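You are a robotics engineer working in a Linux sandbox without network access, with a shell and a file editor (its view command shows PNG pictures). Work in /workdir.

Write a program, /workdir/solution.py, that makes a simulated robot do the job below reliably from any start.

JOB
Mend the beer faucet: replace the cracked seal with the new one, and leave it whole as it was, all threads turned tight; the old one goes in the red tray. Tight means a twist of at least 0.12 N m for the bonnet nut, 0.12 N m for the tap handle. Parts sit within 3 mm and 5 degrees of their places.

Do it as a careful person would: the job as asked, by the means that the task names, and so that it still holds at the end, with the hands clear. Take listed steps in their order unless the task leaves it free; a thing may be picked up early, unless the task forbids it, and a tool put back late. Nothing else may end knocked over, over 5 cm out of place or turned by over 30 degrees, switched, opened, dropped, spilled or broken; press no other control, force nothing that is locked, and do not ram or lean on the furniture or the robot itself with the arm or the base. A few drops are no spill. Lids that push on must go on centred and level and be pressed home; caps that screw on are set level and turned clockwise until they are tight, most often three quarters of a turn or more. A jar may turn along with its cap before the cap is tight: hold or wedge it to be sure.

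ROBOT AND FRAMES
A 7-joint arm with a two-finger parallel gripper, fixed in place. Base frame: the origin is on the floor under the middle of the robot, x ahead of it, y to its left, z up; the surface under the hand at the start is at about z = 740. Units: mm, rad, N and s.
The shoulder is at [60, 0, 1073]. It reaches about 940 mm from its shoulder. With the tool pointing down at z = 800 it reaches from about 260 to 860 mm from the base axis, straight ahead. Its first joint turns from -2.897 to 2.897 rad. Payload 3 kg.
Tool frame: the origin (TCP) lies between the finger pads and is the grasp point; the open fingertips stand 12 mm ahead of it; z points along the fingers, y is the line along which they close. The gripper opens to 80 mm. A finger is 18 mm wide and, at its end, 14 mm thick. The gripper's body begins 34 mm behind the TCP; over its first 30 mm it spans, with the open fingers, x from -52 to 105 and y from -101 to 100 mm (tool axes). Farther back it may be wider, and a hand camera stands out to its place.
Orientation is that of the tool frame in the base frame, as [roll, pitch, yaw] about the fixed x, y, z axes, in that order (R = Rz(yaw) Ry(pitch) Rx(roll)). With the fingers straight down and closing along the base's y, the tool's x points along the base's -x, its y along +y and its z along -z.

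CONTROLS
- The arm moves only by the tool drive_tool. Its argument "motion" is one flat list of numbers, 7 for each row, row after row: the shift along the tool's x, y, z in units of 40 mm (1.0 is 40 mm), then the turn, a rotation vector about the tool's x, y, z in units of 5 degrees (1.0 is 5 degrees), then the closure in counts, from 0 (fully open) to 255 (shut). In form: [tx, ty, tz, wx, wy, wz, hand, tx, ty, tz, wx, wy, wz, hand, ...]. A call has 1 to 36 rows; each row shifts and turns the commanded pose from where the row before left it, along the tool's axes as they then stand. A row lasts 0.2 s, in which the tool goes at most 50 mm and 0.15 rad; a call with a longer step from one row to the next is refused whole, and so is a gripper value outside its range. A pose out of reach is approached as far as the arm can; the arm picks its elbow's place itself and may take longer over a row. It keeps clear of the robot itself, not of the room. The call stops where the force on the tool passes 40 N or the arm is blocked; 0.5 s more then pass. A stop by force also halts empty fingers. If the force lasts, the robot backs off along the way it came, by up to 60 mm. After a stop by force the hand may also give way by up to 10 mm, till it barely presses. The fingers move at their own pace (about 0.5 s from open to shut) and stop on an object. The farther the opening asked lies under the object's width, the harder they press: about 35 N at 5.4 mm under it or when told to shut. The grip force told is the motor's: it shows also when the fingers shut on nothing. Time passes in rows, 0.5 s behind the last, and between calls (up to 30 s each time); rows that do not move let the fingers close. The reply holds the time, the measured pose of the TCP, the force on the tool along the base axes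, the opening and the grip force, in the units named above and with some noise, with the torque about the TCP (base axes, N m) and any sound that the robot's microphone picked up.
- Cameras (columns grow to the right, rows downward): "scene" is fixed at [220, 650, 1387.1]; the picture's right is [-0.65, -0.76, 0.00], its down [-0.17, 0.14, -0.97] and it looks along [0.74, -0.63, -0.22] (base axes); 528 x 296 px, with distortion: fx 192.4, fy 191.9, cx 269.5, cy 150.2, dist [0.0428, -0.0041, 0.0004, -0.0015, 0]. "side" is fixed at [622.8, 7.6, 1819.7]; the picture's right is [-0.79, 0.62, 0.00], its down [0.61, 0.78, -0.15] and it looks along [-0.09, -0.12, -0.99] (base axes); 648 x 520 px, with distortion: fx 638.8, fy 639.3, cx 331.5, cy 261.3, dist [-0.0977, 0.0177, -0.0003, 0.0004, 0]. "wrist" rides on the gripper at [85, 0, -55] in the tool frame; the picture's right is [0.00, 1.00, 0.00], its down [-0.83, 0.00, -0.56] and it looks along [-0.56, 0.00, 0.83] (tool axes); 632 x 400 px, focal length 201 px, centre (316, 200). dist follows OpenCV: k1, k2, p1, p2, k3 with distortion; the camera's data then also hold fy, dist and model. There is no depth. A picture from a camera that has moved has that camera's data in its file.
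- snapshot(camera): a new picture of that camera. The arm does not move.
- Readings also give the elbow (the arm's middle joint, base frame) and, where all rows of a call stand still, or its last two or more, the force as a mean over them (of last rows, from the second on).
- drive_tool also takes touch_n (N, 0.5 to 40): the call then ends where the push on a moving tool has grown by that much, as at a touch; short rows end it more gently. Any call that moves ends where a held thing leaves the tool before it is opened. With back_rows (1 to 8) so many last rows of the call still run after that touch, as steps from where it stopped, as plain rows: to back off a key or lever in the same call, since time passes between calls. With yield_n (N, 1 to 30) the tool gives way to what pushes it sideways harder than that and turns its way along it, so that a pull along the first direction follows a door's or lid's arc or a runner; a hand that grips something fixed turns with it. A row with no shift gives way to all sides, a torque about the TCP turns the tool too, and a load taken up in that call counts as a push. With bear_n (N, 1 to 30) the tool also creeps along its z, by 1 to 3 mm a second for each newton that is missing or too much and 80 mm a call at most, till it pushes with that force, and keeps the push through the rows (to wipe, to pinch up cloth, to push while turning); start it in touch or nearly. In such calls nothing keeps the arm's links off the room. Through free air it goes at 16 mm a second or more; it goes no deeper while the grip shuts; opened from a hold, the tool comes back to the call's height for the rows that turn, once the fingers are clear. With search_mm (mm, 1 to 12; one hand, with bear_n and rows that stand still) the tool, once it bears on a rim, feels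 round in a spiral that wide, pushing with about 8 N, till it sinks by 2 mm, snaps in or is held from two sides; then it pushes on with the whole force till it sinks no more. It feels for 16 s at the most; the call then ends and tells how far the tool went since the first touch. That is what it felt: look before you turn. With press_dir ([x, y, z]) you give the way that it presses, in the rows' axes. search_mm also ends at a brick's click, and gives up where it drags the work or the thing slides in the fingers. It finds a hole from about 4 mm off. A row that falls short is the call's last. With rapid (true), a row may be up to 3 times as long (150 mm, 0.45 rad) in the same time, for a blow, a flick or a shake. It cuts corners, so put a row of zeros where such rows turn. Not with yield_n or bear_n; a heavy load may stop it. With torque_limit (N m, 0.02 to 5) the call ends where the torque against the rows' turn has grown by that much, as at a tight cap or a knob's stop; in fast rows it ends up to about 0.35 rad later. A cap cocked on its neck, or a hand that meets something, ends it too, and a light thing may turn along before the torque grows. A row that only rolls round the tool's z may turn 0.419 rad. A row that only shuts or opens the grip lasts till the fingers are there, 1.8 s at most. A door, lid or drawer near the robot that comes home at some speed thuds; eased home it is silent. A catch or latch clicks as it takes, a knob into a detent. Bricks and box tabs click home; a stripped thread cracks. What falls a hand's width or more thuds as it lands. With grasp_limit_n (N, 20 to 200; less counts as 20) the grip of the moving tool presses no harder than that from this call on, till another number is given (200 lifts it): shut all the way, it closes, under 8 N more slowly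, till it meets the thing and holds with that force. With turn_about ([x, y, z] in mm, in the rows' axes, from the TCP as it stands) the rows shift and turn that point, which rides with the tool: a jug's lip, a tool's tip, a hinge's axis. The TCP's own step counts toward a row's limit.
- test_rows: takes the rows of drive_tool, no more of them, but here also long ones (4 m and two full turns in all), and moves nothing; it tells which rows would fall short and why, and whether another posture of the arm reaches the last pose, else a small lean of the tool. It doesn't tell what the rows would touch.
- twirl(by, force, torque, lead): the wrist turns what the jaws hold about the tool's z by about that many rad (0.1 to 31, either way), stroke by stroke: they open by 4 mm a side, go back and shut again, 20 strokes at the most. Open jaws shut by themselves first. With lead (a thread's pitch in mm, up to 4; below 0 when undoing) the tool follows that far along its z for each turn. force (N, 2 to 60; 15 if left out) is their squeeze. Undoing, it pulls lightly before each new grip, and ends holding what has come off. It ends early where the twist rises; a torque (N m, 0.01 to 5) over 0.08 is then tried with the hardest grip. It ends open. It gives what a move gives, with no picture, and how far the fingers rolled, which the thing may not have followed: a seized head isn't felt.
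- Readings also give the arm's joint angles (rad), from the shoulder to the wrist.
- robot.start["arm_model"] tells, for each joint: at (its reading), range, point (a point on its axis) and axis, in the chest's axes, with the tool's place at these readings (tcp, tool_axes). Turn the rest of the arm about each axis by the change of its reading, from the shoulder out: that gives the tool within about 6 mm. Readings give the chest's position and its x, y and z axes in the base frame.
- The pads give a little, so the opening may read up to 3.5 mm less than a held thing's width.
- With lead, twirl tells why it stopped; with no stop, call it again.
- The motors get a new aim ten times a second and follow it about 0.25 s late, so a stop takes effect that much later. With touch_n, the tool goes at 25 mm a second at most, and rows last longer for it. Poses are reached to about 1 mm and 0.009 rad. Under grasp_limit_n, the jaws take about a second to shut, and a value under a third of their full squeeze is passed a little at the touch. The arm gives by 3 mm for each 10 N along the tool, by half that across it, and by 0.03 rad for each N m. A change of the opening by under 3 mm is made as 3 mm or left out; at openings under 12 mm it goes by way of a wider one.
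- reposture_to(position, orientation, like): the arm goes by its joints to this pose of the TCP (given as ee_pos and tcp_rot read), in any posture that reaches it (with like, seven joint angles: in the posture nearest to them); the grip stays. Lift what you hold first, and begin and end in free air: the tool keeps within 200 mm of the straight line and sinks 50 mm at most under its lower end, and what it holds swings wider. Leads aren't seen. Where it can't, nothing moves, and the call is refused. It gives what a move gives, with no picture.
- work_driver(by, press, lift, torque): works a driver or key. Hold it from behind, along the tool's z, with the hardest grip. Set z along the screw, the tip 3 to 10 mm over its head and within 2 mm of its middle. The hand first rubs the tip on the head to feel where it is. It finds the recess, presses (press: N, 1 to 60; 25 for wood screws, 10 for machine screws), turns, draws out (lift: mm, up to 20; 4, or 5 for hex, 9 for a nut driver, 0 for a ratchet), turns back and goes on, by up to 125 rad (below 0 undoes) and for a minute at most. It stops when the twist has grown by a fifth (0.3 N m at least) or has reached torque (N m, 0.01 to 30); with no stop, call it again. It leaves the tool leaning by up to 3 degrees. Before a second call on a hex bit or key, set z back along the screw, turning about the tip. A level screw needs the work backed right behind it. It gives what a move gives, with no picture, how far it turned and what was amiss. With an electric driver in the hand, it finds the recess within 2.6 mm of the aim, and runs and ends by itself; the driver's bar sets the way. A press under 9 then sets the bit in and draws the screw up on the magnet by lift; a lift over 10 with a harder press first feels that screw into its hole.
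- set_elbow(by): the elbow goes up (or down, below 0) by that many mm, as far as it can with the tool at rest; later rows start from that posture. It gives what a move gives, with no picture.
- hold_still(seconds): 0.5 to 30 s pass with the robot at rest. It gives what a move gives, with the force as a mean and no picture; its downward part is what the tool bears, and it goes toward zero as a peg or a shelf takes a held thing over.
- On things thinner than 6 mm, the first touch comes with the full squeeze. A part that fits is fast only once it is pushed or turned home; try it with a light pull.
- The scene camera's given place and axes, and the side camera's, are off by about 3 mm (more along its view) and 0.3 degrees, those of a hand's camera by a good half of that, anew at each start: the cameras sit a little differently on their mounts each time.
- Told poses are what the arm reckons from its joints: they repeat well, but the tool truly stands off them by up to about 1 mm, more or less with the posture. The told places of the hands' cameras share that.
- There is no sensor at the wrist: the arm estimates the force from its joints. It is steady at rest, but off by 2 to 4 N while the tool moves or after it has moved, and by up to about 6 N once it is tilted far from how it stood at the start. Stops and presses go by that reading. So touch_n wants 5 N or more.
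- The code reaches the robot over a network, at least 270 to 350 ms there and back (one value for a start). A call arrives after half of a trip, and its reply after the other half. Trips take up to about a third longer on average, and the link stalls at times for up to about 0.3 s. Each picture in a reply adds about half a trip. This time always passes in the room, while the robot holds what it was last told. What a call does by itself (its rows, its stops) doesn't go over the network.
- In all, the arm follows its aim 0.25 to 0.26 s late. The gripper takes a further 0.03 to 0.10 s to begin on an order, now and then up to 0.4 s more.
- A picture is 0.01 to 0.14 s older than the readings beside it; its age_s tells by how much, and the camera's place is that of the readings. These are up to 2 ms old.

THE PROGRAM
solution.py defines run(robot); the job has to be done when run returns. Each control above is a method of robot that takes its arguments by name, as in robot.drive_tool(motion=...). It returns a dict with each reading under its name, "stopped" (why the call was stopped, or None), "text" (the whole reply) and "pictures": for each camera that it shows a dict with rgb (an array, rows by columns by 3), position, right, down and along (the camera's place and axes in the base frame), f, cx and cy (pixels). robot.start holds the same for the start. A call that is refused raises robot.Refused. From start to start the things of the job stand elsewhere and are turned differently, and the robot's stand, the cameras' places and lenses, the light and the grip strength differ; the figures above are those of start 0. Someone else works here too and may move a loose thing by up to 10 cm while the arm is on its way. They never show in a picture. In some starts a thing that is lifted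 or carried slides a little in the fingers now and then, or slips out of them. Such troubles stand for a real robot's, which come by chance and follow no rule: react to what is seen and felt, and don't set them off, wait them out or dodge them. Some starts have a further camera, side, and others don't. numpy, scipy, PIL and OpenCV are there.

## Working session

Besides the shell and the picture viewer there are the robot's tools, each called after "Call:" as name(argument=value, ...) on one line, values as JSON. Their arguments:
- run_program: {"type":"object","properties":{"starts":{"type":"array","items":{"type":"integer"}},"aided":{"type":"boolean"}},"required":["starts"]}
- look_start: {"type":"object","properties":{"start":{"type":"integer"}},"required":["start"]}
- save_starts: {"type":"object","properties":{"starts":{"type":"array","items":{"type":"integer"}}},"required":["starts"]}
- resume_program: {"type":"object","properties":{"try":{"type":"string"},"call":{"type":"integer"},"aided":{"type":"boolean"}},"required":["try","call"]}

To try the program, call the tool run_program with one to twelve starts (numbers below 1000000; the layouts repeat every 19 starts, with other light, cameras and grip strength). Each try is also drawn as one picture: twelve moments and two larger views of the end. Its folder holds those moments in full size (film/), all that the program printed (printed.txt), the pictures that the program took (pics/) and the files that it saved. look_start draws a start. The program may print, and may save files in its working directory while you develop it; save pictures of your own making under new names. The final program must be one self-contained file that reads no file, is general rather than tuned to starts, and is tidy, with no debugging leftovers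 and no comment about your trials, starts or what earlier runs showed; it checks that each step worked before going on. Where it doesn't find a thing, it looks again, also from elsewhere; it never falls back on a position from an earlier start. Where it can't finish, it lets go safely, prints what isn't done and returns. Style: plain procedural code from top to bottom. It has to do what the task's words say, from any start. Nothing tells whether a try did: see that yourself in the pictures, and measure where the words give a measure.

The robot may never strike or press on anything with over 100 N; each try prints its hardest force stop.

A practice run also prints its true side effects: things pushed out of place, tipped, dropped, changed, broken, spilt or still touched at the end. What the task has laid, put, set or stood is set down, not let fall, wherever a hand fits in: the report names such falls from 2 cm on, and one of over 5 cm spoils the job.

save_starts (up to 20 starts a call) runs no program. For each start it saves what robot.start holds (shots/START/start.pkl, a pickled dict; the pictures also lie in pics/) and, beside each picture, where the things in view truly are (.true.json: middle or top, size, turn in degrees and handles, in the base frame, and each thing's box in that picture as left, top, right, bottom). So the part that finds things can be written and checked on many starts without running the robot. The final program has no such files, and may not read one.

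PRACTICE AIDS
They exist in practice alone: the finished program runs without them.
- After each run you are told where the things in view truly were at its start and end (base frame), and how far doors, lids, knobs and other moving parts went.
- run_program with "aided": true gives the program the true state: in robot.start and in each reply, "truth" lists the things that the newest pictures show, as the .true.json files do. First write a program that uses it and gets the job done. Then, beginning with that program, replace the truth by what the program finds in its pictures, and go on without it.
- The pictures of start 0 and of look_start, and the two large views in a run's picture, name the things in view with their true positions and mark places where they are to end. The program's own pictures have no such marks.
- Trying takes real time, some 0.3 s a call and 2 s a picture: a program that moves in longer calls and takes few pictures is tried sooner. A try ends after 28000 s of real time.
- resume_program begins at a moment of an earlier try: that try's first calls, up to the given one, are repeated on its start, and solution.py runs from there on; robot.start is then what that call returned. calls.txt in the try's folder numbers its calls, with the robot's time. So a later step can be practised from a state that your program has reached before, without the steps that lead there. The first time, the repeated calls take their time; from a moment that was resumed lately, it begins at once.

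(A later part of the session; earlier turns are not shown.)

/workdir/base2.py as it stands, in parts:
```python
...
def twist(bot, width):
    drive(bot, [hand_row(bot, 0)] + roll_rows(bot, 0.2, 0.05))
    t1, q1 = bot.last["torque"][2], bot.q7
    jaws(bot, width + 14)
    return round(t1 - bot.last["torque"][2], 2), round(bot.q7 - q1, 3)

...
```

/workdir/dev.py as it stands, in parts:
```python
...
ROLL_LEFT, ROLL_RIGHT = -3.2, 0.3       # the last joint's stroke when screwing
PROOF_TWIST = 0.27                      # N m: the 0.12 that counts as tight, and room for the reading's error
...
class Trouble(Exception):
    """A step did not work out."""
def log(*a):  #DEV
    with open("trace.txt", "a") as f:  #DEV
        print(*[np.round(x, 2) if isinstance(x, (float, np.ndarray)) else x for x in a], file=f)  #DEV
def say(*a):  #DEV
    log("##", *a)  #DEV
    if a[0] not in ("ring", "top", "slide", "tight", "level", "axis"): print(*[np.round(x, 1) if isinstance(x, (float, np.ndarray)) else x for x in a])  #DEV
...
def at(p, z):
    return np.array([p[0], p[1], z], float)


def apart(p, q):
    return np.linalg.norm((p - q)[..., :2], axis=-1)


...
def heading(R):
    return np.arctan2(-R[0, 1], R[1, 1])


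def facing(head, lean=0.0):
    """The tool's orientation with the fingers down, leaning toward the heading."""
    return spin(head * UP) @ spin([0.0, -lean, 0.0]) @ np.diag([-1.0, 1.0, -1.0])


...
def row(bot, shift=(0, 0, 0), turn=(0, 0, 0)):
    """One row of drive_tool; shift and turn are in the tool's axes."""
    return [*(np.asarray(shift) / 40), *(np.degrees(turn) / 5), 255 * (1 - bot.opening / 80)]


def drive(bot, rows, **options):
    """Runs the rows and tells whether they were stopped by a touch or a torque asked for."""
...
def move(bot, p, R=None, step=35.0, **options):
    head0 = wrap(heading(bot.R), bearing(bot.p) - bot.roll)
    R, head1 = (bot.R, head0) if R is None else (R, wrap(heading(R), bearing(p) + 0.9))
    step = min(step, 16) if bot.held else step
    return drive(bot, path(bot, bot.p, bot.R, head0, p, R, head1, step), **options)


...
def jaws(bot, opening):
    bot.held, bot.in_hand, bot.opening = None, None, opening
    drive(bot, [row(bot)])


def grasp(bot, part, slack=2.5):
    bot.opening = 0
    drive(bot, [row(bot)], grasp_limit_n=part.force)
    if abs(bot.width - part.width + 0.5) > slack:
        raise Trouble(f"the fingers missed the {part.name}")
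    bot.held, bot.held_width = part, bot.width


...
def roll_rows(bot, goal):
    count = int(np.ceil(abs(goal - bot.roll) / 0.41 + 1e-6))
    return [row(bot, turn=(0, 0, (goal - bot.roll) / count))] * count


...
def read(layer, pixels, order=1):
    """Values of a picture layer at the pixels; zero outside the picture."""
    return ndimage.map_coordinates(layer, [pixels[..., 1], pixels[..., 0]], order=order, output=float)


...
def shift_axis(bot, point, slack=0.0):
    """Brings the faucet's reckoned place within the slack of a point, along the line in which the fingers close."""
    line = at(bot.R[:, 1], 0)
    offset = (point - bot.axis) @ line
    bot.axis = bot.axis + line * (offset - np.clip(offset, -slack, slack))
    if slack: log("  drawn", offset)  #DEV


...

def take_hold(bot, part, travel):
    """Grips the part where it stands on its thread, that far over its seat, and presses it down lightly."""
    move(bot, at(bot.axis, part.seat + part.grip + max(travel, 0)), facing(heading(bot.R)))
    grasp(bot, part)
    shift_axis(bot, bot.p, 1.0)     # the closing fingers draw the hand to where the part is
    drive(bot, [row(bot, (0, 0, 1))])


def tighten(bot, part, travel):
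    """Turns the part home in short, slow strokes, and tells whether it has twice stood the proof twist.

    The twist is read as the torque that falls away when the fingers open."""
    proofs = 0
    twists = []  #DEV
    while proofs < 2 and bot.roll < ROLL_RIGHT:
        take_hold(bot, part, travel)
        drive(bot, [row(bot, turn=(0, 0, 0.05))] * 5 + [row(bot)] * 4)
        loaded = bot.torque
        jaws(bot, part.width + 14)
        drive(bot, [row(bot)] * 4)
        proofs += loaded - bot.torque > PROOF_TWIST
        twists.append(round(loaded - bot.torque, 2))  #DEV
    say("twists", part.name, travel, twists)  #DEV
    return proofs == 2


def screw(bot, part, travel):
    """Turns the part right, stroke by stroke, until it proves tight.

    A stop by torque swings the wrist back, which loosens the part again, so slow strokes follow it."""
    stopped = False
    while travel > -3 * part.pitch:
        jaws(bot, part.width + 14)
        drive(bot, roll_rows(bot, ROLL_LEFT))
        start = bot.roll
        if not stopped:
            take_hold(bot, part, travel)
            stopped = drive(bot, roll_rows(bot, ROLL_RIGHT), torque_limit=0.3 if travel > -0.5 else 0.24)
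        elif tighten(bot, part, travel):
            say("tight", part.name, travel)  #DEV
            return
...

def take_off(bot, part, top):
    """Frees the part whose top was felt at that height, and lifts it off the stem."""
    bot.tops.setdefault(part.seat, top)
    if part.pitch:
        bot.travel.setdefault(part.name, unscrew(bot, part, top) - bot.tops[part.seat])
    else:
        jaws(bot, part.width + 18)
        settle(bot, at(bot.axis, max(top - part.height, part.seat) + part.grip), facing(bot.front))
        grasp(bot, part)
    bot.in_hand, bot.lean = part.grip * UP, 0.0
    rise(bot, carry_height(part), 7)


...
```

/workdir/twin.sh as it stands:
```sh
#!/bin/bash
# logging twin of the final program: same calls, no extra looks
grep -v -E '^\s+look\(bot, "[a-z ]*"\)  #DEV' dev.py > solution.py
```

```bash
cd /workdir && cp cand_v9.py solution.py; f=runs/079_start603/trace.txt; n=$(grep -n "STOP 876" $f | cut -d: -f1); sed -n "$((n-62)),$((n+14))p" $f | cut -c1-175; grep -n -B12 -A3 "TROUBLE" runs/079_start738/trace.txt | cut -c1-200
```

```text
    t795.5 p[315.7, 682.8, 871.5] r[-3.14, 0.0, 1.327] F[0.2, 0.9, -0.4] Tz0.04 w26.6 q7 -2.915 
    t798.2 p[315.1, 683.1, 871.4] r[-3.141, -0.002, 1.072] F[0.6, 0.0, 2.8] Tz0.0 w26.6 q7 -2.674 
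    t799.2 p[315.3, 683.2, 870.8] r[-3.141, 0.0, 1.072] F[0.5, 0.9, 0.0] Tz-0.18 w40.6 q7 -2.674 
    t800.8 p[315.4, 683.2, 870.9] r[-3.141, -0.002, 1.072] F[0.5, 1.0, -0.2] Tz-0.18 w40.6 q7 -2.674 
    t801.9 p[314.8, 682.1, 872.0] r[-3.141, -0.002, 1.072] F[0.7, 1.5, -0.7] Tz-0.19 w40.6 q7 -2.672 
    t803.2 p[314.6, 682.0, 872.0] r[-3.141, -0.002, 1.073] F[0.5, 1.2, -0.2] Tz-0.16 w26.6 q7 -2.674 
  drawn -0.57
    t804.2 p[314.6, 682.0, 872.0] r[-3.141, -0.002, 1.073] F[0.6, 1.0, 1.8] Tz-0.17 w26.6 q7 -2.672 
    t806.9 p[314.0, 682.5, 871.9] r[-3.141, 0.0, 0.826] F[-2.6, 2.4, 2.2] Tz0.19 w26.6 q7 -2.442 
    t808.2 p[315.2, 682.1, 870.9] r[-3.141, 0.0, 0.826] F[0.4, 0.5, 0.0] Tz0.2 w40.6 q7 -2.442 
    t809.9 p[315.2, 682.2, 871.0] r[-3.141, 0.0, 0.826] F[0.3, 0.5, 0.0] Tz0.19 w40.6 q7 -2.442 
    t811.0 p[315.4, 683.0, 870.8] r[-3.141, 0.0, 0.826] F[0.7, -0.3, 0.2] Tz0.08 w40.6 q7 -2.443 
    t812.2 p[315.0, 683.5, 871.0] r[-3.14, 0.0, 0.826] F[-0.6, 1.6, 0.4] Tz-0.02 w26.6 q7 -2.443 
  drawn -0.99
    t813.2 p[315.0, 683.5, 871.0] r[-3.14, 0.0, 0.827] F[-1.5, 0.6, 2.3] Tz0.0 w26.6 q7 -2.443 
    t815.9 p[314.4, 683.8, 871.1] r[-3.14, 0.0, 0.58] F[-3.2, 2.9, 1.4] Tz0.17 w26.6 q7 -2.213 
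    t817.6 p[314.4, 683.8, 871.1] r[-3.14, 0.0, 0.58] F[0.6, 0.9, -0.3] Tz0.18 w40.6 q7 -2.211 
    t819.2 p[314.3, 683.8, 871.1] r[-3.14, 0.0, 0.58] F[0.8, 0.8, -0.3] Tz0.18 w40.6 q7 -2.211 
    t820.2 p[316.9, 681.5, 870.9] r[-3.14, 0.0, 0.58] F[-0.4, 1.3, -0.2] Tz0.13 w40.6 q7 -2.215 
    t821.5 p[314.6, 683.2, 871.1] r[-3.138, 0.0, 0.581] F[-3.1, 6.4, -0.5] Tz0.05 w26.6 q7 -2.215 
  drawn -0.95
    t822.5 p[314.6, 683.3, 871.1] r[-3.138, 0.0, 0.581] F[-3.9, 2.7, 0.6] Tz0.06 w26.6 q7 -2.215 
    t825.2 p[314.5, 683.5, 871.0] r[-3.136, 0.001, 0.332] F[-1.0, 5.5, 0.9] Tz-0.04 w26.6 q7 -1.983 
    t826.8 p[314.5, 683.6, 871.1] r[-3.136, 0.001, 0.33] F[1.4, -0.3, 0.6] Tz-0.03 w40.6 q7 -1.981 
    t828.5 p[314.5, 683.6, 871.0] r[-3.136, 0.001, 0.33] F[1.3, -0.3, 0.5] Tz-0.03 w40.6 q7 -1.981 
    t829.7 p[318.5, 681.1, 869.8] r[3.135, 0.002, 0.33] F[0.3, 0.8, 0.6] Tz-0.15 w40.6 q7 -1.984 
    t830.9 p[315.6, 682.9, 869.8] r[3.136, 0.003, 0.333] F[-1.3, 5.4, 0.1] Tz0.01 w26.6 q7 -1.984 
  drawn -0.16
    t832.0 p[315.6, 682.9, 869.8] r[3.136, 0.003, 0.333] F[-1.2, 5.2, 0.1] Tz0.02 w26.6 q7 -1.984 
    t834.6 p[315.7, 682.5, 869.8] r[3.138, 0.001, 0.079] F[-2.5, 3.8, 0.4] Tz-0.02 w26.6 q7 -1.749 
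    t836.3 p[315.7, 682.6, 869.8] r[3.138, 0.001, 0.077] F[1.3, 0.5, 0.3] Tz-0.02 w40.6 q7 -1.745 
    t837.9 p[315.6, 682.6, 869.8] r[3.138, 0.001, 0.077] F[1.3, 0.6, 0.3] Tz-0.02 w40.6 q7 -1.745 
    t839.0 p[318.6, 681.2, 870.8] r[3.138, 0.001, 0.077] F[0.3, 0.8, -0.5] Tz-0.05 w40.6 q7 -1.751 
    t840.2 p[317.6, 682.5, 870.6] r[3.138, 0.001, 0.079] F[0.5, 4.0, 0.2] Tz-0.13 w26.6 q7 -1.751 
  drawn 0.41
    t841.3 p[317.6, 682.5, 870.6] r[3.14, 0.001, 0.079] F[1.3, 3.9, 0.7] Tz-0.14 w26.6 q7 -1.749 
    t843.9 p[317.5, 681.3, 870.5] r[3.138, 0.0, -0.173] F[-1.1, 1.2, 1.7] Tz-0.11 w26.6 q7 -1.515 
    t845.1 p[318.5, 680.8, 870.0] r[3.138, 0.0, -0.173] F[1.0, 1.4, -0.7] Tz-0.05 w40.6 q7 -1.517 
    t846.8 p[318.5, 680.9, 870.0] r[3.138, 0.0, -0.173] F[1.0, 1.5, -0.7] Tz-0.05 w40.6 q7 -1.517 
    t847.8 p[315.1, 682.9, 871.8] r[3.138, 0.0, -0.173] F[1.1, 0.5, -0.2] Tz-0.06 w40.6 q7 -1.513 
    t849.1 p[315.1, 681.8, 871.8] r[3.138, -0.002, -0.173] F[-0.2, -0.5, -0.6] Tz0.04 w26.6 q7 -1.511 
  drawn 1.04
    t850.1 p[315.1, 681.8, 871.7] r[3.138, -0.002, -0.173] F[0.0, -3.8, 2.5] Tz0.03 w26.6 q7 -1.511 
    t852.8 p[315.0, 681.4, 871.7] r[3.14, -0.002, -0.424] F[-2.2, -7.2, 3.6] Tz0.06 w26.6 q7 -1.278 
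    t854.5 p[315.0, 681.4, 871.6] r[3.14, -0.002, -0.422] F[0.5, 0.7, 0.1] Tz-0.04 w40.6 q7 -1.278 
    t856.1 p[315.0, 681.4, 871.7] r[3.14, -0.002, -0.422] F[0.5, 0.6, 0.0] Tz-0.05 w40.6 q7 -1.279 
    t857.1 p[316.2, 684.1, 870.9] r[3.14, -0.002, -0.422] F[0.6, -0.5, -0.1] Tz-0.14 w40.6 q7 -1.281 
    t858.4 p[314.9, 681.9, 870.1] r[3.141, -0.002, -0.422] F[-2.6, -9.2, 1.6] Tz-0.04 w26.6 q7 -1.278 
  drawn 1.06
    t859.4 p[314.9, 681.9, 870.1] r[3.141, -0.002, -0.422] F[-2.8, -9.7, 2.9] Tz-0.05 w26.6 q7 -1.278 
    t862.1 p[314.8, 681.7, 870.0] r[3.14, -0.004, -0.667] F[-4.0, -7.7, 2.8] Tz0.01 w26.6 q7 -1.051 
    t863.7 p[314.8, 681.6, 870.0] r[3.14, -0.004, -0.667] F[0.9, 0.7, 0.4] Tz-0.01 w40.6 q7 -1.051 
    t865.4 p[314.7, 681.6, 870.0] r[3.14, -0.004, -0.667] F[0.8, 0.7, 0.3] Tz0.0 w40.6 q7 -1.051 
    t866.5 p[317.5, 685.3, 871.5] r[-3.136, 0.004, -0.672] F[0.5, 0.7, -0.4] Tz0.04 w40.6 q7 -1.052 
    t867.7 p[314.6, 683.2, 870.3] r[-3.14, 0.003, -0.67] F[-4.5, -7.0, 1.4] Tz0.0 w26.6 q7 -1.051 
  drawn 0.22
    t868.7 p[314.6, 683.2, 870.3] r[-3.14, 0.002, -0.67] F[-3.9, -8.4, 3.2] Tz0.01 w26.6 q7 -1.051 
    t871.4 p[314.5, 683.1, 870.2] r[3.142, 0.003, -0.918] F[-3.9, -8.1, 2.9] Tz0.12 w26.6 q7 -0.82 
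    t873.1 p[314.4, 683.0, 870.2] r[-3.142, 0.003, -0.92] F[1.9, 1.3, 0.5] Tz0.12 w40.6 q7 -0.819 
    t874.7 p[314.4, 683.0, 870.2] r[-3.142, 0.003, -0.92] F[1.8, 1.5, 0.7] Tz0.11 w40.6 q7 -0.819 
    t875.8 p[318.4, 684.7, 871.3] r[3.14, 0.003, -0.92] F[0.7, 1.1, -0.5] Tz0.02 w40.6 q7 -0.826 
    t876.9 p[314.9, 683.8, 871.7] r[-3.142, 0.002, -0.92] F[0.1, -2.8, 0.4] Tz0.13 w26.6 q7 -0.82 stopped in row 1: the force on the tool passed its limit at 40 N (the reading
## STOP 876.9 stopped in row 1: the force on the tool passed its limit at 40 N (the readings are from after the stop); the commanded pose is now the measured one
## TROUBLE the arm was stopped: stopped in row 1: the force on the tool passed its limit at 40 N (the readings are from after the stop); the commanded pose is now the measured
    t877.9 p[315.5, 684.7, 871.6] r[-3.142, 0.002, -0.92] F[1.0, 0.6, 0.2] Tz0.03 w42.6 q7 -0.822 
    t880.3 p[316.1, 683.7, 990.4] r[-3.141, 0.003, -0.918] F[0.8, 1.1, -0.8] Tz0.15 w42.6 q7 -0.855 
    t881.4 p[316.3, 684.2, 989.8] r[3.142, 0.002, -0.92] F[0.9, 0.9, -0.7] Tz0.16 w42.6 q7 -0.855 
    t885.0 p[315.8, 682.2, 915.7] r[3.14, -0.003, -2.861] F[0.5, 1.0, 0.0] Tz0.0 w79.5 q7 0.981 
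  LOOK 42 stem new seal [314.0, 686.0, 859.0] 0; bonnet nut [314.0, 685.0, 861.0] 0; tap handle [321.0, 546.0, 781.0] 0; cracked seal [446.0, 499.0, 748.0] 0;
  fit stem [314.43 685.47 898.  ] off [-1.21  2.81] match 0.61
    t888.0 p[314.4, 683.1, 915.3] r[-3.136, -0.005, -1.791] F[0.4, -0.2, -0.1] Tz0.13 w79.5 q7 -0.005 
  LOOK 43 stem new seal [314.0, 686.0, 859.0] 0; bonnet nut [314.0, 685.0, 861.0] 0; tap handle [321.0, 546.0, 781.0] 0;
  fit stem [314.5  685.41 898.  ] off [-1.13  2.74] match 0.82
    t890.2 p[316.1, 682.5, 916.3] r[3.136, -0.004, -2.367] F[1.7, 0.6, 0.6] Tz0.08 w79.5 q7 0.522 
  LOOK 44 stem new seal [314.0, 686.0, 859.0] 0; bonnet nut [314.0, 685.0, 861.0] 0; tap handle [321.0, 546.0, 781.0] 0; cracked seal [446.0, 499.0, 748.0] 0;
  fit stem [314.76 685.39 898.  ] off [-0.87  2.73] match 0.83
## axis [-1.04  2.77  0.  ] 3 0.15
339-  fit new seal [518.08 649.95 746.  ] off [ -5.61 -12.81] match 0.0
340-  fit new seal [518.88 649.95 746.  ] off [ -4.81 -12.81] match 0.0
341-  fit new seal [518.88 649.95 746.  ] off [ -4.81 -12.81] match 0.0
342-  fit new seal [518.88 649.95 746.  ] off [ -4.81 -12.81] match 0.0
343-  fit new seal [518.88 649.95 746.  ] off [ -4.81 -12.81] match 0.0
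344-  fit new seal [510.88 649.15 746.  ] off [-12.81 -13.61] match 0.0
345-  fit new seal [513.28 649.15 746.  ] off [-10.41 -13.61] match 0.0
346-  fit new seal [510.08 647.55 746.  ] off [-13.61 -15.21] match 0.0
347-  fit new seal [510.88 648.35 746.  ] off [-12.81 -14.41] match 0.0
348-  posture None [518.08 649.95 746.  ] -0.16
349-    t442.1 p[496.5, 624.5, 990.1] r[3.142, 0.245, -2.18] F[3.2, -1.0, -0.2] Tz0.31 w39.8 q7 0.136 
350-    t446.1 p[523.1, 660.8, 925.9] r[-3.142, 0.01, -2.185] F[1.8, 0.0, -1.2] Tz0.1 w39.8 q7 0.051 
351:## TROUBLE a pose was out of reach
352-    t447.2 p[522.8, 660.4, 925.4] r[-3.141, 0.007, -2.185] F[1.0, 0.1, -1.2] Tz0.04 w55.8 q7 0.051 
353-    t448.6 p[520.7, 658.6, 950.4] r[-3.141, 0.011, -2.185] F[3.6, 1.1, 1.1] Tz0.09 w55.8 q7 0.033 
354-    t450.6 p[501.1, 630.9, 990.0] r[3.14, 0.0, -2.182] F[0.6, -0.8, -0.2] Tz0.18 w55.8 q7 0.093 
```

```bash
cd /workdir && python3 - <<'E'
s=open('dev.py').read()
old=s[s.index('def take_hold(bot, part, travel):'):s.index('def take_off(bot, part, top):')]
new='''def take_hold(bot, part, travel):
    """Rolls back and grips the part anew, that far over its seat, pressing it down lightly."""
    jaws(bot, part.width + 14)
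    drive(bot, roll_rows(bot, ROLL_LEFT))
    move(bot, at(bot.axis, part.seat + part.grip + max(travel, 0)), facing(heading(bot.R)))
    log("  centred", apart(bot.p, bot.axis))  #DEV
    grasp(bot, part)
    shift_axis(bot, bot.p, 1.0)     # the closing fingers draw the hand to where the part is
    drive(bot, [row(bot, (0, 0, 1))])


def tighten(bot, part, travel):
    """Turns the part home in short, slow strokes, and tells whether it has twice stood the proof twist.

    The twist is read as the torque that falls away when the fingers open. It rises and falls as
    they slide round the part's facets, so the strokes differ in length."""
    proofs = 0
    twists = []  #DEV
    for count in (9, 4, 7, 10, 5, 8, 11, 3, 6, 9):
        take_hold(bot, part, travel)
        drive(bot, [row(bot, turn=(0, 0, 0.05))] * count + [row(bot)] * 4)
        loaded = bot.torque
        jaws(bot, part.width + 14)
        drive(bot, [row(bot)] * 4)
        proofs += loaded - bot.torque > PROOF_TWIST
        twists.append(round(loaded - bot.torque, 2))  #DEV
        if proofs == 2:
            say("twists", part.name, travel, twists)  #DEV
            return True
    say("twists", part.name, travel, twists)  #DEV
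    return False


def screw(bot, part, travel):
    """Turns the part right, stroke by stroke, until the torque stops two strokes in a row, and tightens it.

    Such a stop swings the wrist back, which leaves the part a little short of its seat."""
    stops = 0
    while travel > -3 * part.pitch:
        take_hold(bot, part, travel)
        stopped = drive(bot, roll_rows(bot, ROLL_RIGHT), torque_limit=0.3 if travel > -0.5 else 0.24)
        travel -= part.pitch * max(bot.roll - ROLL_LEFT, 0.3) / (2 * np.pi)
        stops = stops + 1 if stopped else 0
        log("  stroke", travel, stopped)  #DEV
        if stops == 2:
            if tighten(bot, part, travel):
                say("tight", part.name, travel)  #DEV
                return
            stops, travel = 0, travel - part.pitch / 2
    raise Trouble(f"the {part.name} does not turn tight")


'''
s=s.replace(old,new)
open('dev.py','w').write(s)
E
cat > solution_probe.py <<'E'
_screw = screw
def yaw(bot, name):
    t = {x["name"]: x["yaw"] for x in bot.robot.snapshot(camera="wrist").get("truth") or []}
    return t.get(name, 0) - t.get("beer faucet", 0)
def screw(bot, part, travel):
    _screw(bot, part, travel)
    y0 = yaw(bot, part.name)
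    take_hold(bot, part, 0)
    drive(bot, [row(bot, turn=(0, 0, 0.05))] * 14)
    jaws(bot, part.width + 14)
    print("SLACK", part.name, y0 - yaw(bot, part.name))
E
grep -n "LOOK" runs/079_start738/trace.txt | sed -n 22,32p | cut -c1-150
bash twin.sh; cat solution_probe.py >> solution.py; rm -f trace.txt log.jsonl
```

```text
267:  LOOK 22 stem new seal [522.0, 660.0, 750.0] 0; bonnet nut [572.0, 533.0, 750.0] 0; tap handle [517.0, 401.0, 781.0] 0; cracked seal [606.0, 410.
285:  LOOK 23 tray new seal [522.0, 660.0, 750.0] 0; bonnet nut [572.0, 533.0, 750.0] 0; tap handle [517.0, 401.0, 781.0] 0; cracked seal [596.0, 191.
293:  LOOK 24 in tray new seal [522.0, 660.0, 750.0] 0; bonnet nut [572.0, 533.0, 750.0] 0; tap handle [517.0, 401.0, 781.0] 0; cracked seal [569.0, 1
297:  LOOK 25 stem new seal [522.0, 660.0, 750.0] 0; bonnet nut [572.0, 533.0, 750.0] 0; tap handle [517.0, 401.0, 781.0] 0; cracked seal [569.0, 187.
300:  LOOK 26 stem new seal [522.0, 660.0, 750.0] 0; bonnet nut [572.0, 533.0, 750.0] 0; tap handle [517.0, 401.0, 781.0] 0;
304:  LOOK 27 stem new seal [522.0, 660.0, 750.0] 0; bonnet nut [572.0, 533.0, 750.0] 0; tap handle [517.0, 401.0, 781.0] 0; cracked seal [569.0, 187.
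312:  LOOK 28 high new seal [522.0, 660.0, 750.0] 0; bonnet nut [572.0, 533.0, 750.0] 0; tap handle [517.0, 401.0, 781.0] 0;
317:  LOOK 29 hover new seal [472.0, 637.0, 750.0] 0; bonnet nut [572.0, 533.0, 750.0] 0; tap handle [517.0, 401.0, 781.0] 0;
356:  LOOK 30 stem new seal [472.0, 637.0, 750.0] 0; bonnet nut [572.0, 533.0, 750.0] 0; tap handle [517.0, 401.0, 781.0] 0; cracked seal [569.0, 187.
359:  LOOK 31 stem new seal [472.0, 637.0, 750.0] 0; bonnet nut [572.0, 533.0, 750.0] 0; tap handle [517.0, 401.0, 781.0] 0;
362:  LOOK 32 stem new seal [472.0, 637.0, 750.0] 0; bonnet nut [572.0, 533.0, 750.0] 0; tap handle [517.0, 401.0, 781.0] 0; cracked seal [569.0, 187.
```

Call:
run_program(starts=[740,741,742,743,744,745,746,747,748,730,737,603], aided=true)

```text
start 740: the program ran to its end; ended at 1046 s after 606 calls; force stops 0; side effects: none; picture: runs/080_start740/film.png
truly, at the start (base frame, mm): new seal middle [408.0, 621.0, 750.0], turned -99.0 degrees; bonnet nut middle [505.0, 360.0, 857.0], turned -90.0 degrees; tap handle middle [505.0, 360.0, 923.0], turned -90.0 degrees; faucet scrap top [465.0, 135.0, 744.0], turned -90.0 degrees
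truly, at the end (base frame, mm): new seal middle [507.0, 363.0, 859.0], turned -149.0 degrees; bonnet nut middle [506.0, 363.0, 857.0], turned 121.0 degrees; tap handle middle [506.0, 363.0, 923.0], turned 145.0 degrees; cracked seal middle [469.0, 138.0, 748.0], turned -50.0 degrees; faucet scrap top [465.0, 135.0, 744.0], turned -90.0 degrees; beer faucet middle [506.0, 338.0, 819.0], turned -89.0 degrees; faucet leaflet middle [692.0, 373.0, 873.0], turned -90.0 degrees; bar mat middle [463.0, 578.0, 743.0], turned -80.0 degrees; red tray middle [465.0, 135.0, 752.0], turned -90.0 degrees; table football ball middle [570.0, 70.0, 761.0], turned 176.0 degrees; odds dish middle [570.0, 70.0, 749.0], turned -94.0 degrees
STOP 479.0 stopped in row 10: it sank and bears again, or is held from two sides; the commanded pose is now the measured one
twists bonnet nut -0.7 [0.14, 0.19, 0.36, -0.01, 0.19, 0.16, 0.09, 0.21, 0.33]
SLACK bonnet nut 0.0
twists tap handle 0.3 [0.14, 0.44, 0.34]
SLACK tap handle 0.0
The faucet is mended.

start 741: the program ran to its end; ended at 965 s after 573 calls; force stops 0; side effects: none; picture: runs/080_start741/film.png
truly, at the start (base frame, mm): new seal middle [702.0, 25.0, 750.0], turned 121.0 degrees; bonnet nut middle [647.0, -138.0, 857.0], turned -135.0 degrees; tap handle middle [647.0, -138.0, 923.0], turned -135.0 degrees; faucet scrap top [460.0, -269.0, 744.0], turned -135.0 degrees
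truly, at the end (base frame, mm): new seal middle [650.0, -139.0, 859.0], turned 63.0 degrees; bonnet nut middle [650.0, -139.0, 857.0], turned 50.0 degrees; tap handle middle [650.0, -139.0, 923.0], turned 56.0 degrees; cracked seal middle [465.0, -271.0, 748.0], turned -90.0 degrees; faucet scrap top [460.0, -269.0, 744.0], turned -135.0 degrees; beer faucet middle [632.0, -156.0, 819.0], turned -136.0 degrees; faucet leaflet middle [810.0, -251.0, 873.0], turned -134.0 degrees; red tray middle [460.0, -269.0, 752.0], turned -135.0 degrees; table football ball middle [536.0, -371.0, 761.0], turned 125.0 degrees; bar mat middle [774.0, 69.0, 743.0], turned -140.0 degrees; odds dish middle [536.0, -371.0, 749.0], turned -145.0 degrees
STOP 477.4 stopped in row 10: it sank and bears again, or is held from two sides; the commanded pose is now the measured one
twists bonnet nut -1.0 [0.32, 0.19, 0.05, 0.39]
SLACK bonnet nut 0.0
twists tap handle -0.3 [0.35, 0.46]
SLACK tap handle 0.0
The faucet is mended.

start 742: the program ran to its end; ended at 1010 s after 598 calls; force stops 1, the hardest at 40 N; side effects: none; picture: runs/080_start742/film.png
truly, at the start (base frame, mm): new seal middle [129.0, 460.0, 744.0], turned 71.0 degrees; bonnet nut middle [209.0, 576.0, 857.0], turned -45.0 degrees; tap handle middle [209.0, 576.0, 923.0], turned -45.0 degrees; faucet scrap top [339.0, 389.0, 744.0], turned -45.0 degrees
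truly, at the end (base frame, mm): new seal middle [209.0, 578.0, 859.0], turned 33.0 degrees; bonnet nut middle [209.0, 578.0, 857.0], turned -132.0 degrees; tap handle middle [209.0, 578.0, 923.0], turned -169.0 degrees; cracked seal middle [344.0, 397.0, 748.0], turned 86.0 degrees; faucet scrap top [339.0, 389.0, 744.0], turned -45.0 degrees; beer faucet middle [227.0, 560.0, 819.0], turned -45.0 degrees; faucet leaflet middle [363.0, 731.0, 873.0], turned -45.0 degrees; bar mat middle [46.0, 697.0, 743.0], turned -45.0 degrees; table football ball middle [417.0, 453.0, 761.0], turned -134.0 degrees; red tray middle [339.0, 389.0, 752.0], turned -45.0 degrees; odds dish middle [417.0, 453.0, 749.0], turned -44.0 degrees
STOP 459.9 stopped in row 15: the force on the tool passed its limit at 40 N (the readings are from after the stop); the commanded pose is now the measured one
twists bonnet nut -0.7 [0.02, 0.38, 0.06, 0.05, 0.32]
SLACK bonnet nut 0.0
twists tap handle 0.0 [0.27, 0.55, 0.47]
SLACK tap handle 0.0
The faucet is mended.

start 743: the program ran to its end; ended at 140 s after 65 calls; force stops 0; side effects: none; picture: runs/080_start743/film.png
truly, at the start (base frame, mm): new seal middle [164.0, 462.0, 744.0], turned -121.0 degrees; bonnet nut middle [244.0, 612.0, 857.0], turned -45.0 degrees; tap handle middle [244.0, 612.0, 923.0], turned -45.0 degrees; faucet scrap top [375.0, 424.0, 744.0], turned -45.0 degrees
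truly, at the end (base frame, mm): new seal middle [164.0, 462.0, 744.0], turned -121.0 degrees; bonnet nut middle [244.0, 612.0, 857.0], turned -45.0 degrees; tap handle middle [244.0, 612.0, 923.0], turned -45.0 degrees; faucet scrap top [375.0, 424.0, 744.0], turned -45.0 degrees; beer faucet middle [262.0, 594.0, 819.0], turned -45.0 degrees
Trying to find the faucet: the faucet was not found.
Trying to find the faucet: the faucet was not found.
Trying to find the faucet: the faucet was not found.
Trying to find the faucet: the faucet was not found.
Trying to find the faucet: the faucet was not found.
Not done: find the faucet; take off the tap handle; take off the bonnet nut; take off the cracked seal; lay the cracked seal in the red tray; fit the new seal; screw the bonnet nut tight; screw the tap handle tight

start 744: the program ran to its end; ended at 980 s after 578 calls; force stops 0; side effects: none; picture: runs/080_start744/film.png
truly, at the start (base frame, mm): new seal middle [47.0, 604.0, 744.0], turned -143.0 degrees; bonnet nut middle [173.0, 612.0, 857.0], turned -45.0 degrees; tap handle middle [173.0, 612.0, 923.0], turned -45.0 degrees; faucet scrap top [304.0, 424.0, 744.0], turned -45.0 degrees; red tray middle [304.0, 424.0, 752.0], turned -45.0 degrees
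truly, at the end (base frame, mm): new seal middle [173.0, 614.0, 859.0], turned 101.0 degrees; bonnet nut middle [173.0, 614.0, 857.0], turned 133.0 degrees; tap handle middle [173.0, 614.0, 923.0], turned 175.0 degrees; cracked seal middle [311.0, 428.0, 748.0], turned -17.0 degrees; faucet scrap top [304.0, 424.0, 744.0], turned -45.0 degrees; beer faucet middle [191.0, 596.0, 819.0], turned -45.0 degrees; faucet leaflet middle [301.0, 790.0, 873.0], turned -45.0 degrees; bar mat middle [10.0, 732.0, 743.0], turned -45.0 degrees; red tray middle [304.0, 424.0, 752.0], turned -45.0 degrees; table football ball middle [466.0, 447.0, 761.0], turned -133.0 degrees
twists bonnet nut -0.8 [0.14, 0.36, 0.32]
SLACK bonnet nut 0.0
twists tap handle -0.0 [0.55, 0.3]
SLACK tap handle 0.0
The faucet is mended.

start 745: the program ran to its end; ended at 914 s after 553 calls; force stops 0; side effects: none; picture: runs/080_start745/film.png
truly, at the start (base frame, mm): new seal middle [163.0, 579.0, 744.0], turned 172.0 degrees; bonnet nut middle [279.0, 647.0, 857.0], turned -45.0 degrees; tap handle middle [279.0, 647.0, 923.0], turned -45.0 degrees; faucet scrap top [410.0, 460.0, 744.0], turned -45.0 degrees
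truly, at the end (base frame, mm): new seal middle [278.0, 649.0, 859.0], turned 139.0 degrees; bonnet nut middle [278.0, 649.0, 857.0], turned 172.0 degrees; tap handle middle [278.0, 649.0, 923.0], turned 178.0 degrees; cracked seal middle [413.0, 467.0, 748.0], turned -5.0 degrees; faucet scrap top [410.0, 460.0, 744.0], turned -45.0 degrees; beer faucet middle [296.0, 631.0, 819.0], turned -44.0 degrees; faucet leaflet middle [419.0, 785.0, 873.0], turned -42.0 degrees; bar mat middle [117.0, 767.0, 743.0], turned -45.0 degrees; red tray middle [410.0, 460.0, 752.0], turned -45.0 degrees; table football ball middle [546.0, 440.0, 761.0], turned -116.0 degrees
twists bonnet nut -1.0 [0.36, 0.09, 0.29]
SLACK bonnet nut 0.0
STOP 791.7 stopped in row 10: it sank and bears again, or is held from two sides; the commanded pose is now the measured one
twists tap handle -0.2 [0.36, 0.78]
SLACK tap handle 0.0
The faucet is mended.

start 746: the program ran to its end; ended at 948 s after 574 calls; force stops 0; side effects: none; picture: runs/080_start746/film.png
truly, at the start (base frame, mm): new seal middle [437.0, 537.0, 750.0], turned 169.0 degrees; bonnet nut middle [555.0, 310.0, 857.0], turned -90.0 degrees; tap handle middle [555.0, 310.0, 923.0], turned -90.0 degrees; faucet scrap top [515.0, 85.0, 744.0], turned -90.0 degrees
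truly, at the end (base frame, mm): new seal middle [559.0, 312.0, 859.0], turned 114.0 degrees; bonnet nut middle [558.0, 312.0, 857.0], turned 88.0 degrees; tap handle middle [558.0, 312.0, 923.0], turned 124.0 degrees; cracked seal middle [521.0, 86.0, 748.0], turned -50.0 degrees; faucet scrap top [515.0, 85.0, 744.0], turned -90.0 degrees; beer faucet middle [558.0, 287.0, 819.0], turned -91.0 degrees; faucet leaflet middle [762.0, 370.0, 873.0], turned -91.0 degrees; red tray middle [515.0, 85.0, 752.0], turned -90.0 degrees; bar mat middle [458.0, 517.0, 743.0], turned -79.0 degrees; table football ball middle [714.0, 75.0, 761.0], turned -154.0 degrees; odds dish middle [714.0, 75.0, 749.0], turned -64.0 degrees
twists bonnet nut -0.8 [0.24, 0.53, 0.44]
SLACK bonnet nut 0.0
twists tap handle -0.0 [0.77, 0.27, 0.77]
SLACK tap handle 0.0
The faucet is mended.

start 747: the program ran to its end; ended at 1117 s after 694 calls; force stops 0; side effects: none; picture: runs/080_start747/film.png
truly, at the start (base frame, mm): new seal middle [114.0, 636.0, 744.0], turned -68.0 degrees; bonnet nut middle [315.0, 682.0, 857.0], turned -45.0 degrees; tap handle middle [315.0, 682.0, 923.0], turned -45.0 degrees; faucet scrap top [445.0, 495.0, 744.0], turned -45.0 degrees
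truly, at the end (base frame, mm): new seal middle [316.0, 685.0, 859.0], turned -106.0 degrees; bonnet nut middle [315.0, 684.0, 857.0], turned -149.0 degrees; tap handle middle [315.0, 684.0, 923.0], turned 167.0 degrees; cracked seal middle [448.0, 500.0, 748.0], turned -17.0 degrees; faucet scrap top [446.0, 495.0, 744.0], turned -45.0 degrees; beer faucet middle [333.0, 667.0, 819.0], turned -46.0 degrees; faucet leaflet middle [464.0, 835.0, 873.0], turned -45.0 degrees; bar mat middle [152.0, 803.0, 743.0], turned -45.0 degrees; red tray middle [446.0, 495.0, 752.0], turned -45.0 degrees; table football ball middle [586.0, 508.0, 761.0], turned -109.0 degrees; odds dish middle [586.0, 508.0, 749.0], turned -19.0 degrees
twists bonnet nut -0.4 [0.05, 0.19, 0.21, -0.02, 0.09, 0.11, 0.23, 0.35, 0.09, 0.05]
twists bonnet nut -1.3 [0.04, 0.33, 0.13, 0.03, 0.2, 0.06, 0.3]
SLACK bonnet nut 0.0
twists tap handle -0.2 [0.38, 0.17, 0.45]
SLACK tap handle 0.0
The faucet is mended.

start 748: the program ran to its end; ended at 1000 s after 601 calls; force stops 0; side effects: none; picture: runs/080_start748/film.png
truly, at the start (base frame, mm): new seal middle [132.0, 800.0, 750.0], turned -111.0 degrees; bonnet nut middle [244.0, 682.0, 857.0], turned -45.0 degrees; tap handle middle [244.0, 682.0, 923.0], turned -45.0 degrees; faucet scrap top [375.0, 495.0, 744.0], turned -45.0 degrees
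truly, at the end (base frame, mm): new seal middle [245.0, 685.0, 859.0], turned -123.0 degrees; bonnet nut middle [245.0, 685.0, 857.0], turned 177.0 degrees; tap handle middle [245.0, 685.0, 923.0], turned 149.0 degrees; cracked seal middle [377.0, 499.0, 748.0], turned -3.0 degrees; faucet scrap top [375.0, 495.0, 744.0], turned -45.0 degrees; beer faucet middle [262.0, 667.0, 819.0], turned -46.0 degrees; faucet leaflet middle [372.0, 838.0, 873.0], turned -42.0 degrees; bar mat middle [50.0, 788.0, 743.0], turned -31.0 degrees; red tray middle [375.0, 495.0, 752.0], turned -45.0 degrees; table football ball middle [541.0, 613.0, 761.0], turned -143.0 degrees; odds dish middle [541.0, 613.0, 749.0], turned -53.0 degrees
STOP 573.7 stopped in row 10: it sank and bears again, or is held from two sides; the commanded pose is now the measured one
twists bonnet nut -0.5 [0.27, 0.17, 0.35, 0.2, 0.14, 0.29]
SLACK bonnet nut 0.0
twists tap handle -0.2 [0.24, 0.36, 0.32]
SLACK tap handle 0.0
The faucet is mended.

start 730: the program ran to its end; ended at 960 s after 575 calls; force stops 0; side effects: none; picture: runs/080_start730/film.png
truly, at the start (base frame, mm): new seal middle [390.0, 279.0, 744.0], turned 152.0 degrees; bonnet nut middle [505.0, 260.0, 857.0], turned -90.0 degrees; tap handle middle [505.0, 260.0, 923.0], turned -90.0 degrees; faucet scrap top [465.0, 35.0, 744.0], turned -90.0 degrees; beer faucet middle [505.0, 235.0, 819.0], turned -90.0 degrees
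truly, at the end (base frame, mm): new seal middle [505.0, 261.0, 859.0], turned 128.0 degrees; bonnet nut middle [505.0, 261.0, 857.0], turned -167.0 degrees; tap handle middle [505.0, 261.0, 923.0], turned -179.0 degrees; cracked seal middle [473.0, 34.0, 748.0], turned -51.0 degrees; faucet scrap top [465.0, 35.0, 744.0], turned -90.0 degrees; beer faucet middle [505.0, 236.0, 819.0], turned -90.0 degrees; faucet leaflet middle [700.0, 326.0, 873.0], turned -90.0 degrees; bar mat middle [475.0, 460.0, 743.0], turned -90.0 degrees; red tray middle [465.0, 35.0, 752.0], turned -90.0 degrees; table football ball middle [580.0, -35.0, 761.0], turned 168.0 degrees; odds dish middle [580.0, -35.0, 749.0], turned -102.0 degrees
STOP 541.0 stopped in row 10: it sank and bears again, or is held from two sides; the commanded pose is now the measured one
twists bonnet nut -0.2 [0.17, 0.46, 0.17, 0.01, 0.33]
SLACK bonnet nut 0.0
twists tap handle 0.2 [0.37, 0.16, 0.57]
SLACK tap handle 0.0
The faucet is mended.

start 737: the program ran to its end; ended at 993 s after 607 calls; force stops 0; side effects: none; picture: runs/080_start737/film.png
truly, at the start (base frame, mm): new seal middle [368.0, 252.0, 744.0], turned 159.0 degrees; bonnet nut middle [555.0, 360.0, 857.0], turned -90.0 degrees; tap handle middle [555.0, 360.0, 923.0], turned -90.0 degrees; faucet scrap top [515.0, 135.0, 744.0], turned -90.0 degrees; beer faucet middle [555.0, 335.0, 819.0], turned -90.0 degrees
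truly, at the end (base frame, mm): new seal middle [558.0, 363.0, 859.0], turned 120.0 degrees; bonnet nut middle [557.0, 363.0, 857.0], turned 61.0 degrees; tap handle middle [557.0, 363.0, 923.0], turned 121.0 degrees; cracked seal middle [517.0, 137.0, 748.0], turned -52.0 degrees; faucet scrap top [515.0, 135.0, 744.0], turned -90.0 degrees; beer faucet middle [558.0, 338.0, 819.0], turned -89.0 degrees; faucet leaflet middle [755.0, 388.0, 873.0], turned -88.0 degrees; bar mat middle [525.0, 560.0, 743.0], turned -90.0 degrees; red tray middle [515.0, 135.0, 752.0], turned -90.0 degrees; table football ball middle [629.0, 26.0, 761.0], turned 177.0 degrees
twists bonnet nut -0.7 [-0.02, 0.21, 0.28, -0.12, 0.36]
SLACK bonnet nut 0.0
twists tap handle -0.0 [0.57, 0.38]
SLACK tap handle 0.0
The faucet is mended.

start 603: the program ran to its end; ended at 977 s after 575 calls; force stops 0; side effects: none; picture: runs/080_start603/film.png
truly, at the start (base frame, mm): new seal middle [190.0, 659.0, 744.0], turned 115.0 degrees; bonnet nut middle [315.0, 682.0, 857.0], turned -45.0 degrees; tap handle middle [315.0, 682.0, 923.0], turned -45.0 degrees; faucet scrap top [445.0, 495.0, 744.0], turned -45.0 degrees
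truly, at the end (base frame, mm): new seal middle [317.0, 685.0, 859.0], turned 156.0 degrees; bonnet nut middle [316.0, 685.0, 857.0], turned -159.0 degrees; tap handle middle [316.0, 685.0, 923.0], turned -161.0 degrees; cracked seal middle [448.0, 500.0, 748.0], turned -91.0 degrees; faucet scrap top [445.0, 495.0, 744.0], turned -45.0 degrees; beer faucet middle [333.0, 667.0, 819.0], turned -46.0 degrees; faucet leaflet middle [455.0, 836.0, 873.0], turned -47.0 degrees; bar mat middle [152.0, 803.0, 743.0], turned -45.0 degrees; red tray middle [445.0, 495.0, 752.0], turned -45.0 degrees; table football ball middle [585.0, 513.0, 761.0], turned -137.0 degrees; odds dish middle [585.0, 513.0, 749.0], turned -47.0 degrees
STOP 559.3 stopped in row 10: it sank and bears again, or is held from two sides; the commanded pose is now the measured one
twists bonnet nut -0.6 [0.27, 0.26, 0.4, 0.14, 0.54]
SLACK bonnet nut 0.0
STOP 852.5 stopped in row 10: it sank and bears again, or is held from two sides; the commanded pose is now the measured one
twists tap handle -0.3 [0.57, 0.33]
SLACK tap handle 0.0
The faucet is mended.
```

```bash
cd /workdir && cp cand_v9.py solution.py; for f in runs/080_*/trace.txt; do echo $f $(grep centred $f | awk '{print $2}' | sort -n | tail -3) "|" $(grep "## axis" $f | tail -3 | cut -c8-24); done
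```

```text
runs/080_start603/trace.txt 1.07 1.18 1.28 | [ 0.18 -0.15 0. [0.71 1.05 0. ] [ 0.17 -0.06 0.
runs/080_start730/trace.txt 0.8 0.85 1.15 | [0.08 0.02 0. ] [0.06 0.56 0. ] [-0. -0.04 0.
runs/080_start737/trace.txt 0.97 0.99 1.14 | [-0.05 -0.02 0. [1.85 1.41 0. ] [-0.55 -0.27 0.
runs/080_start740/trace.txt 1.12 1.14 1.31 | [-0.04 -0.05 0. [1.64 0.7 0. ] [-0.48 -0.09 0.
runs/080_start741/trace.txt 0.91 1.14 1.46 | [-0.18 0.03 0. [ 1.58 -0.13 0. [0.16 0. 0. ]
runs/080_start742/trace.txt 1.04 1.06 1.31 | [0.17 0.22 0. ] [0.34 0.9 0. ] [-0.19 -0.13 0.
runs/080_start743/trace.txt |
runs/080_start744/trace.txt 0.92 0.97 1.01 | [0.01 0.05 0. ] [-0.06 0.91 0. [-0.18 -0.04 0.
runs/080_start745/trace.txt 0.93 0.95 1.0 | [-0.03 0.07 0. [0.22 0.43 0. ] [0. 0.1 0. ] 3
runs/080_start746/trace.txt 0.8 0.81 0.84 | [0.31 0.01 0. ] [1.72 0.66 0. ] [ 0.03 -0.03 0.
runs/080_start747/trace.txt 1.06 1.35 1.45 | [ 0.06 -0.17 0. [0.11 1.39 0. ] [0.08 0.04 0. ]
runs/080_start748/trace.txt 1.07 1.19 1.69 | [-0.08 0.09 0. [0.47 1.19 0. ] [0.22 0.11 0. ]
```

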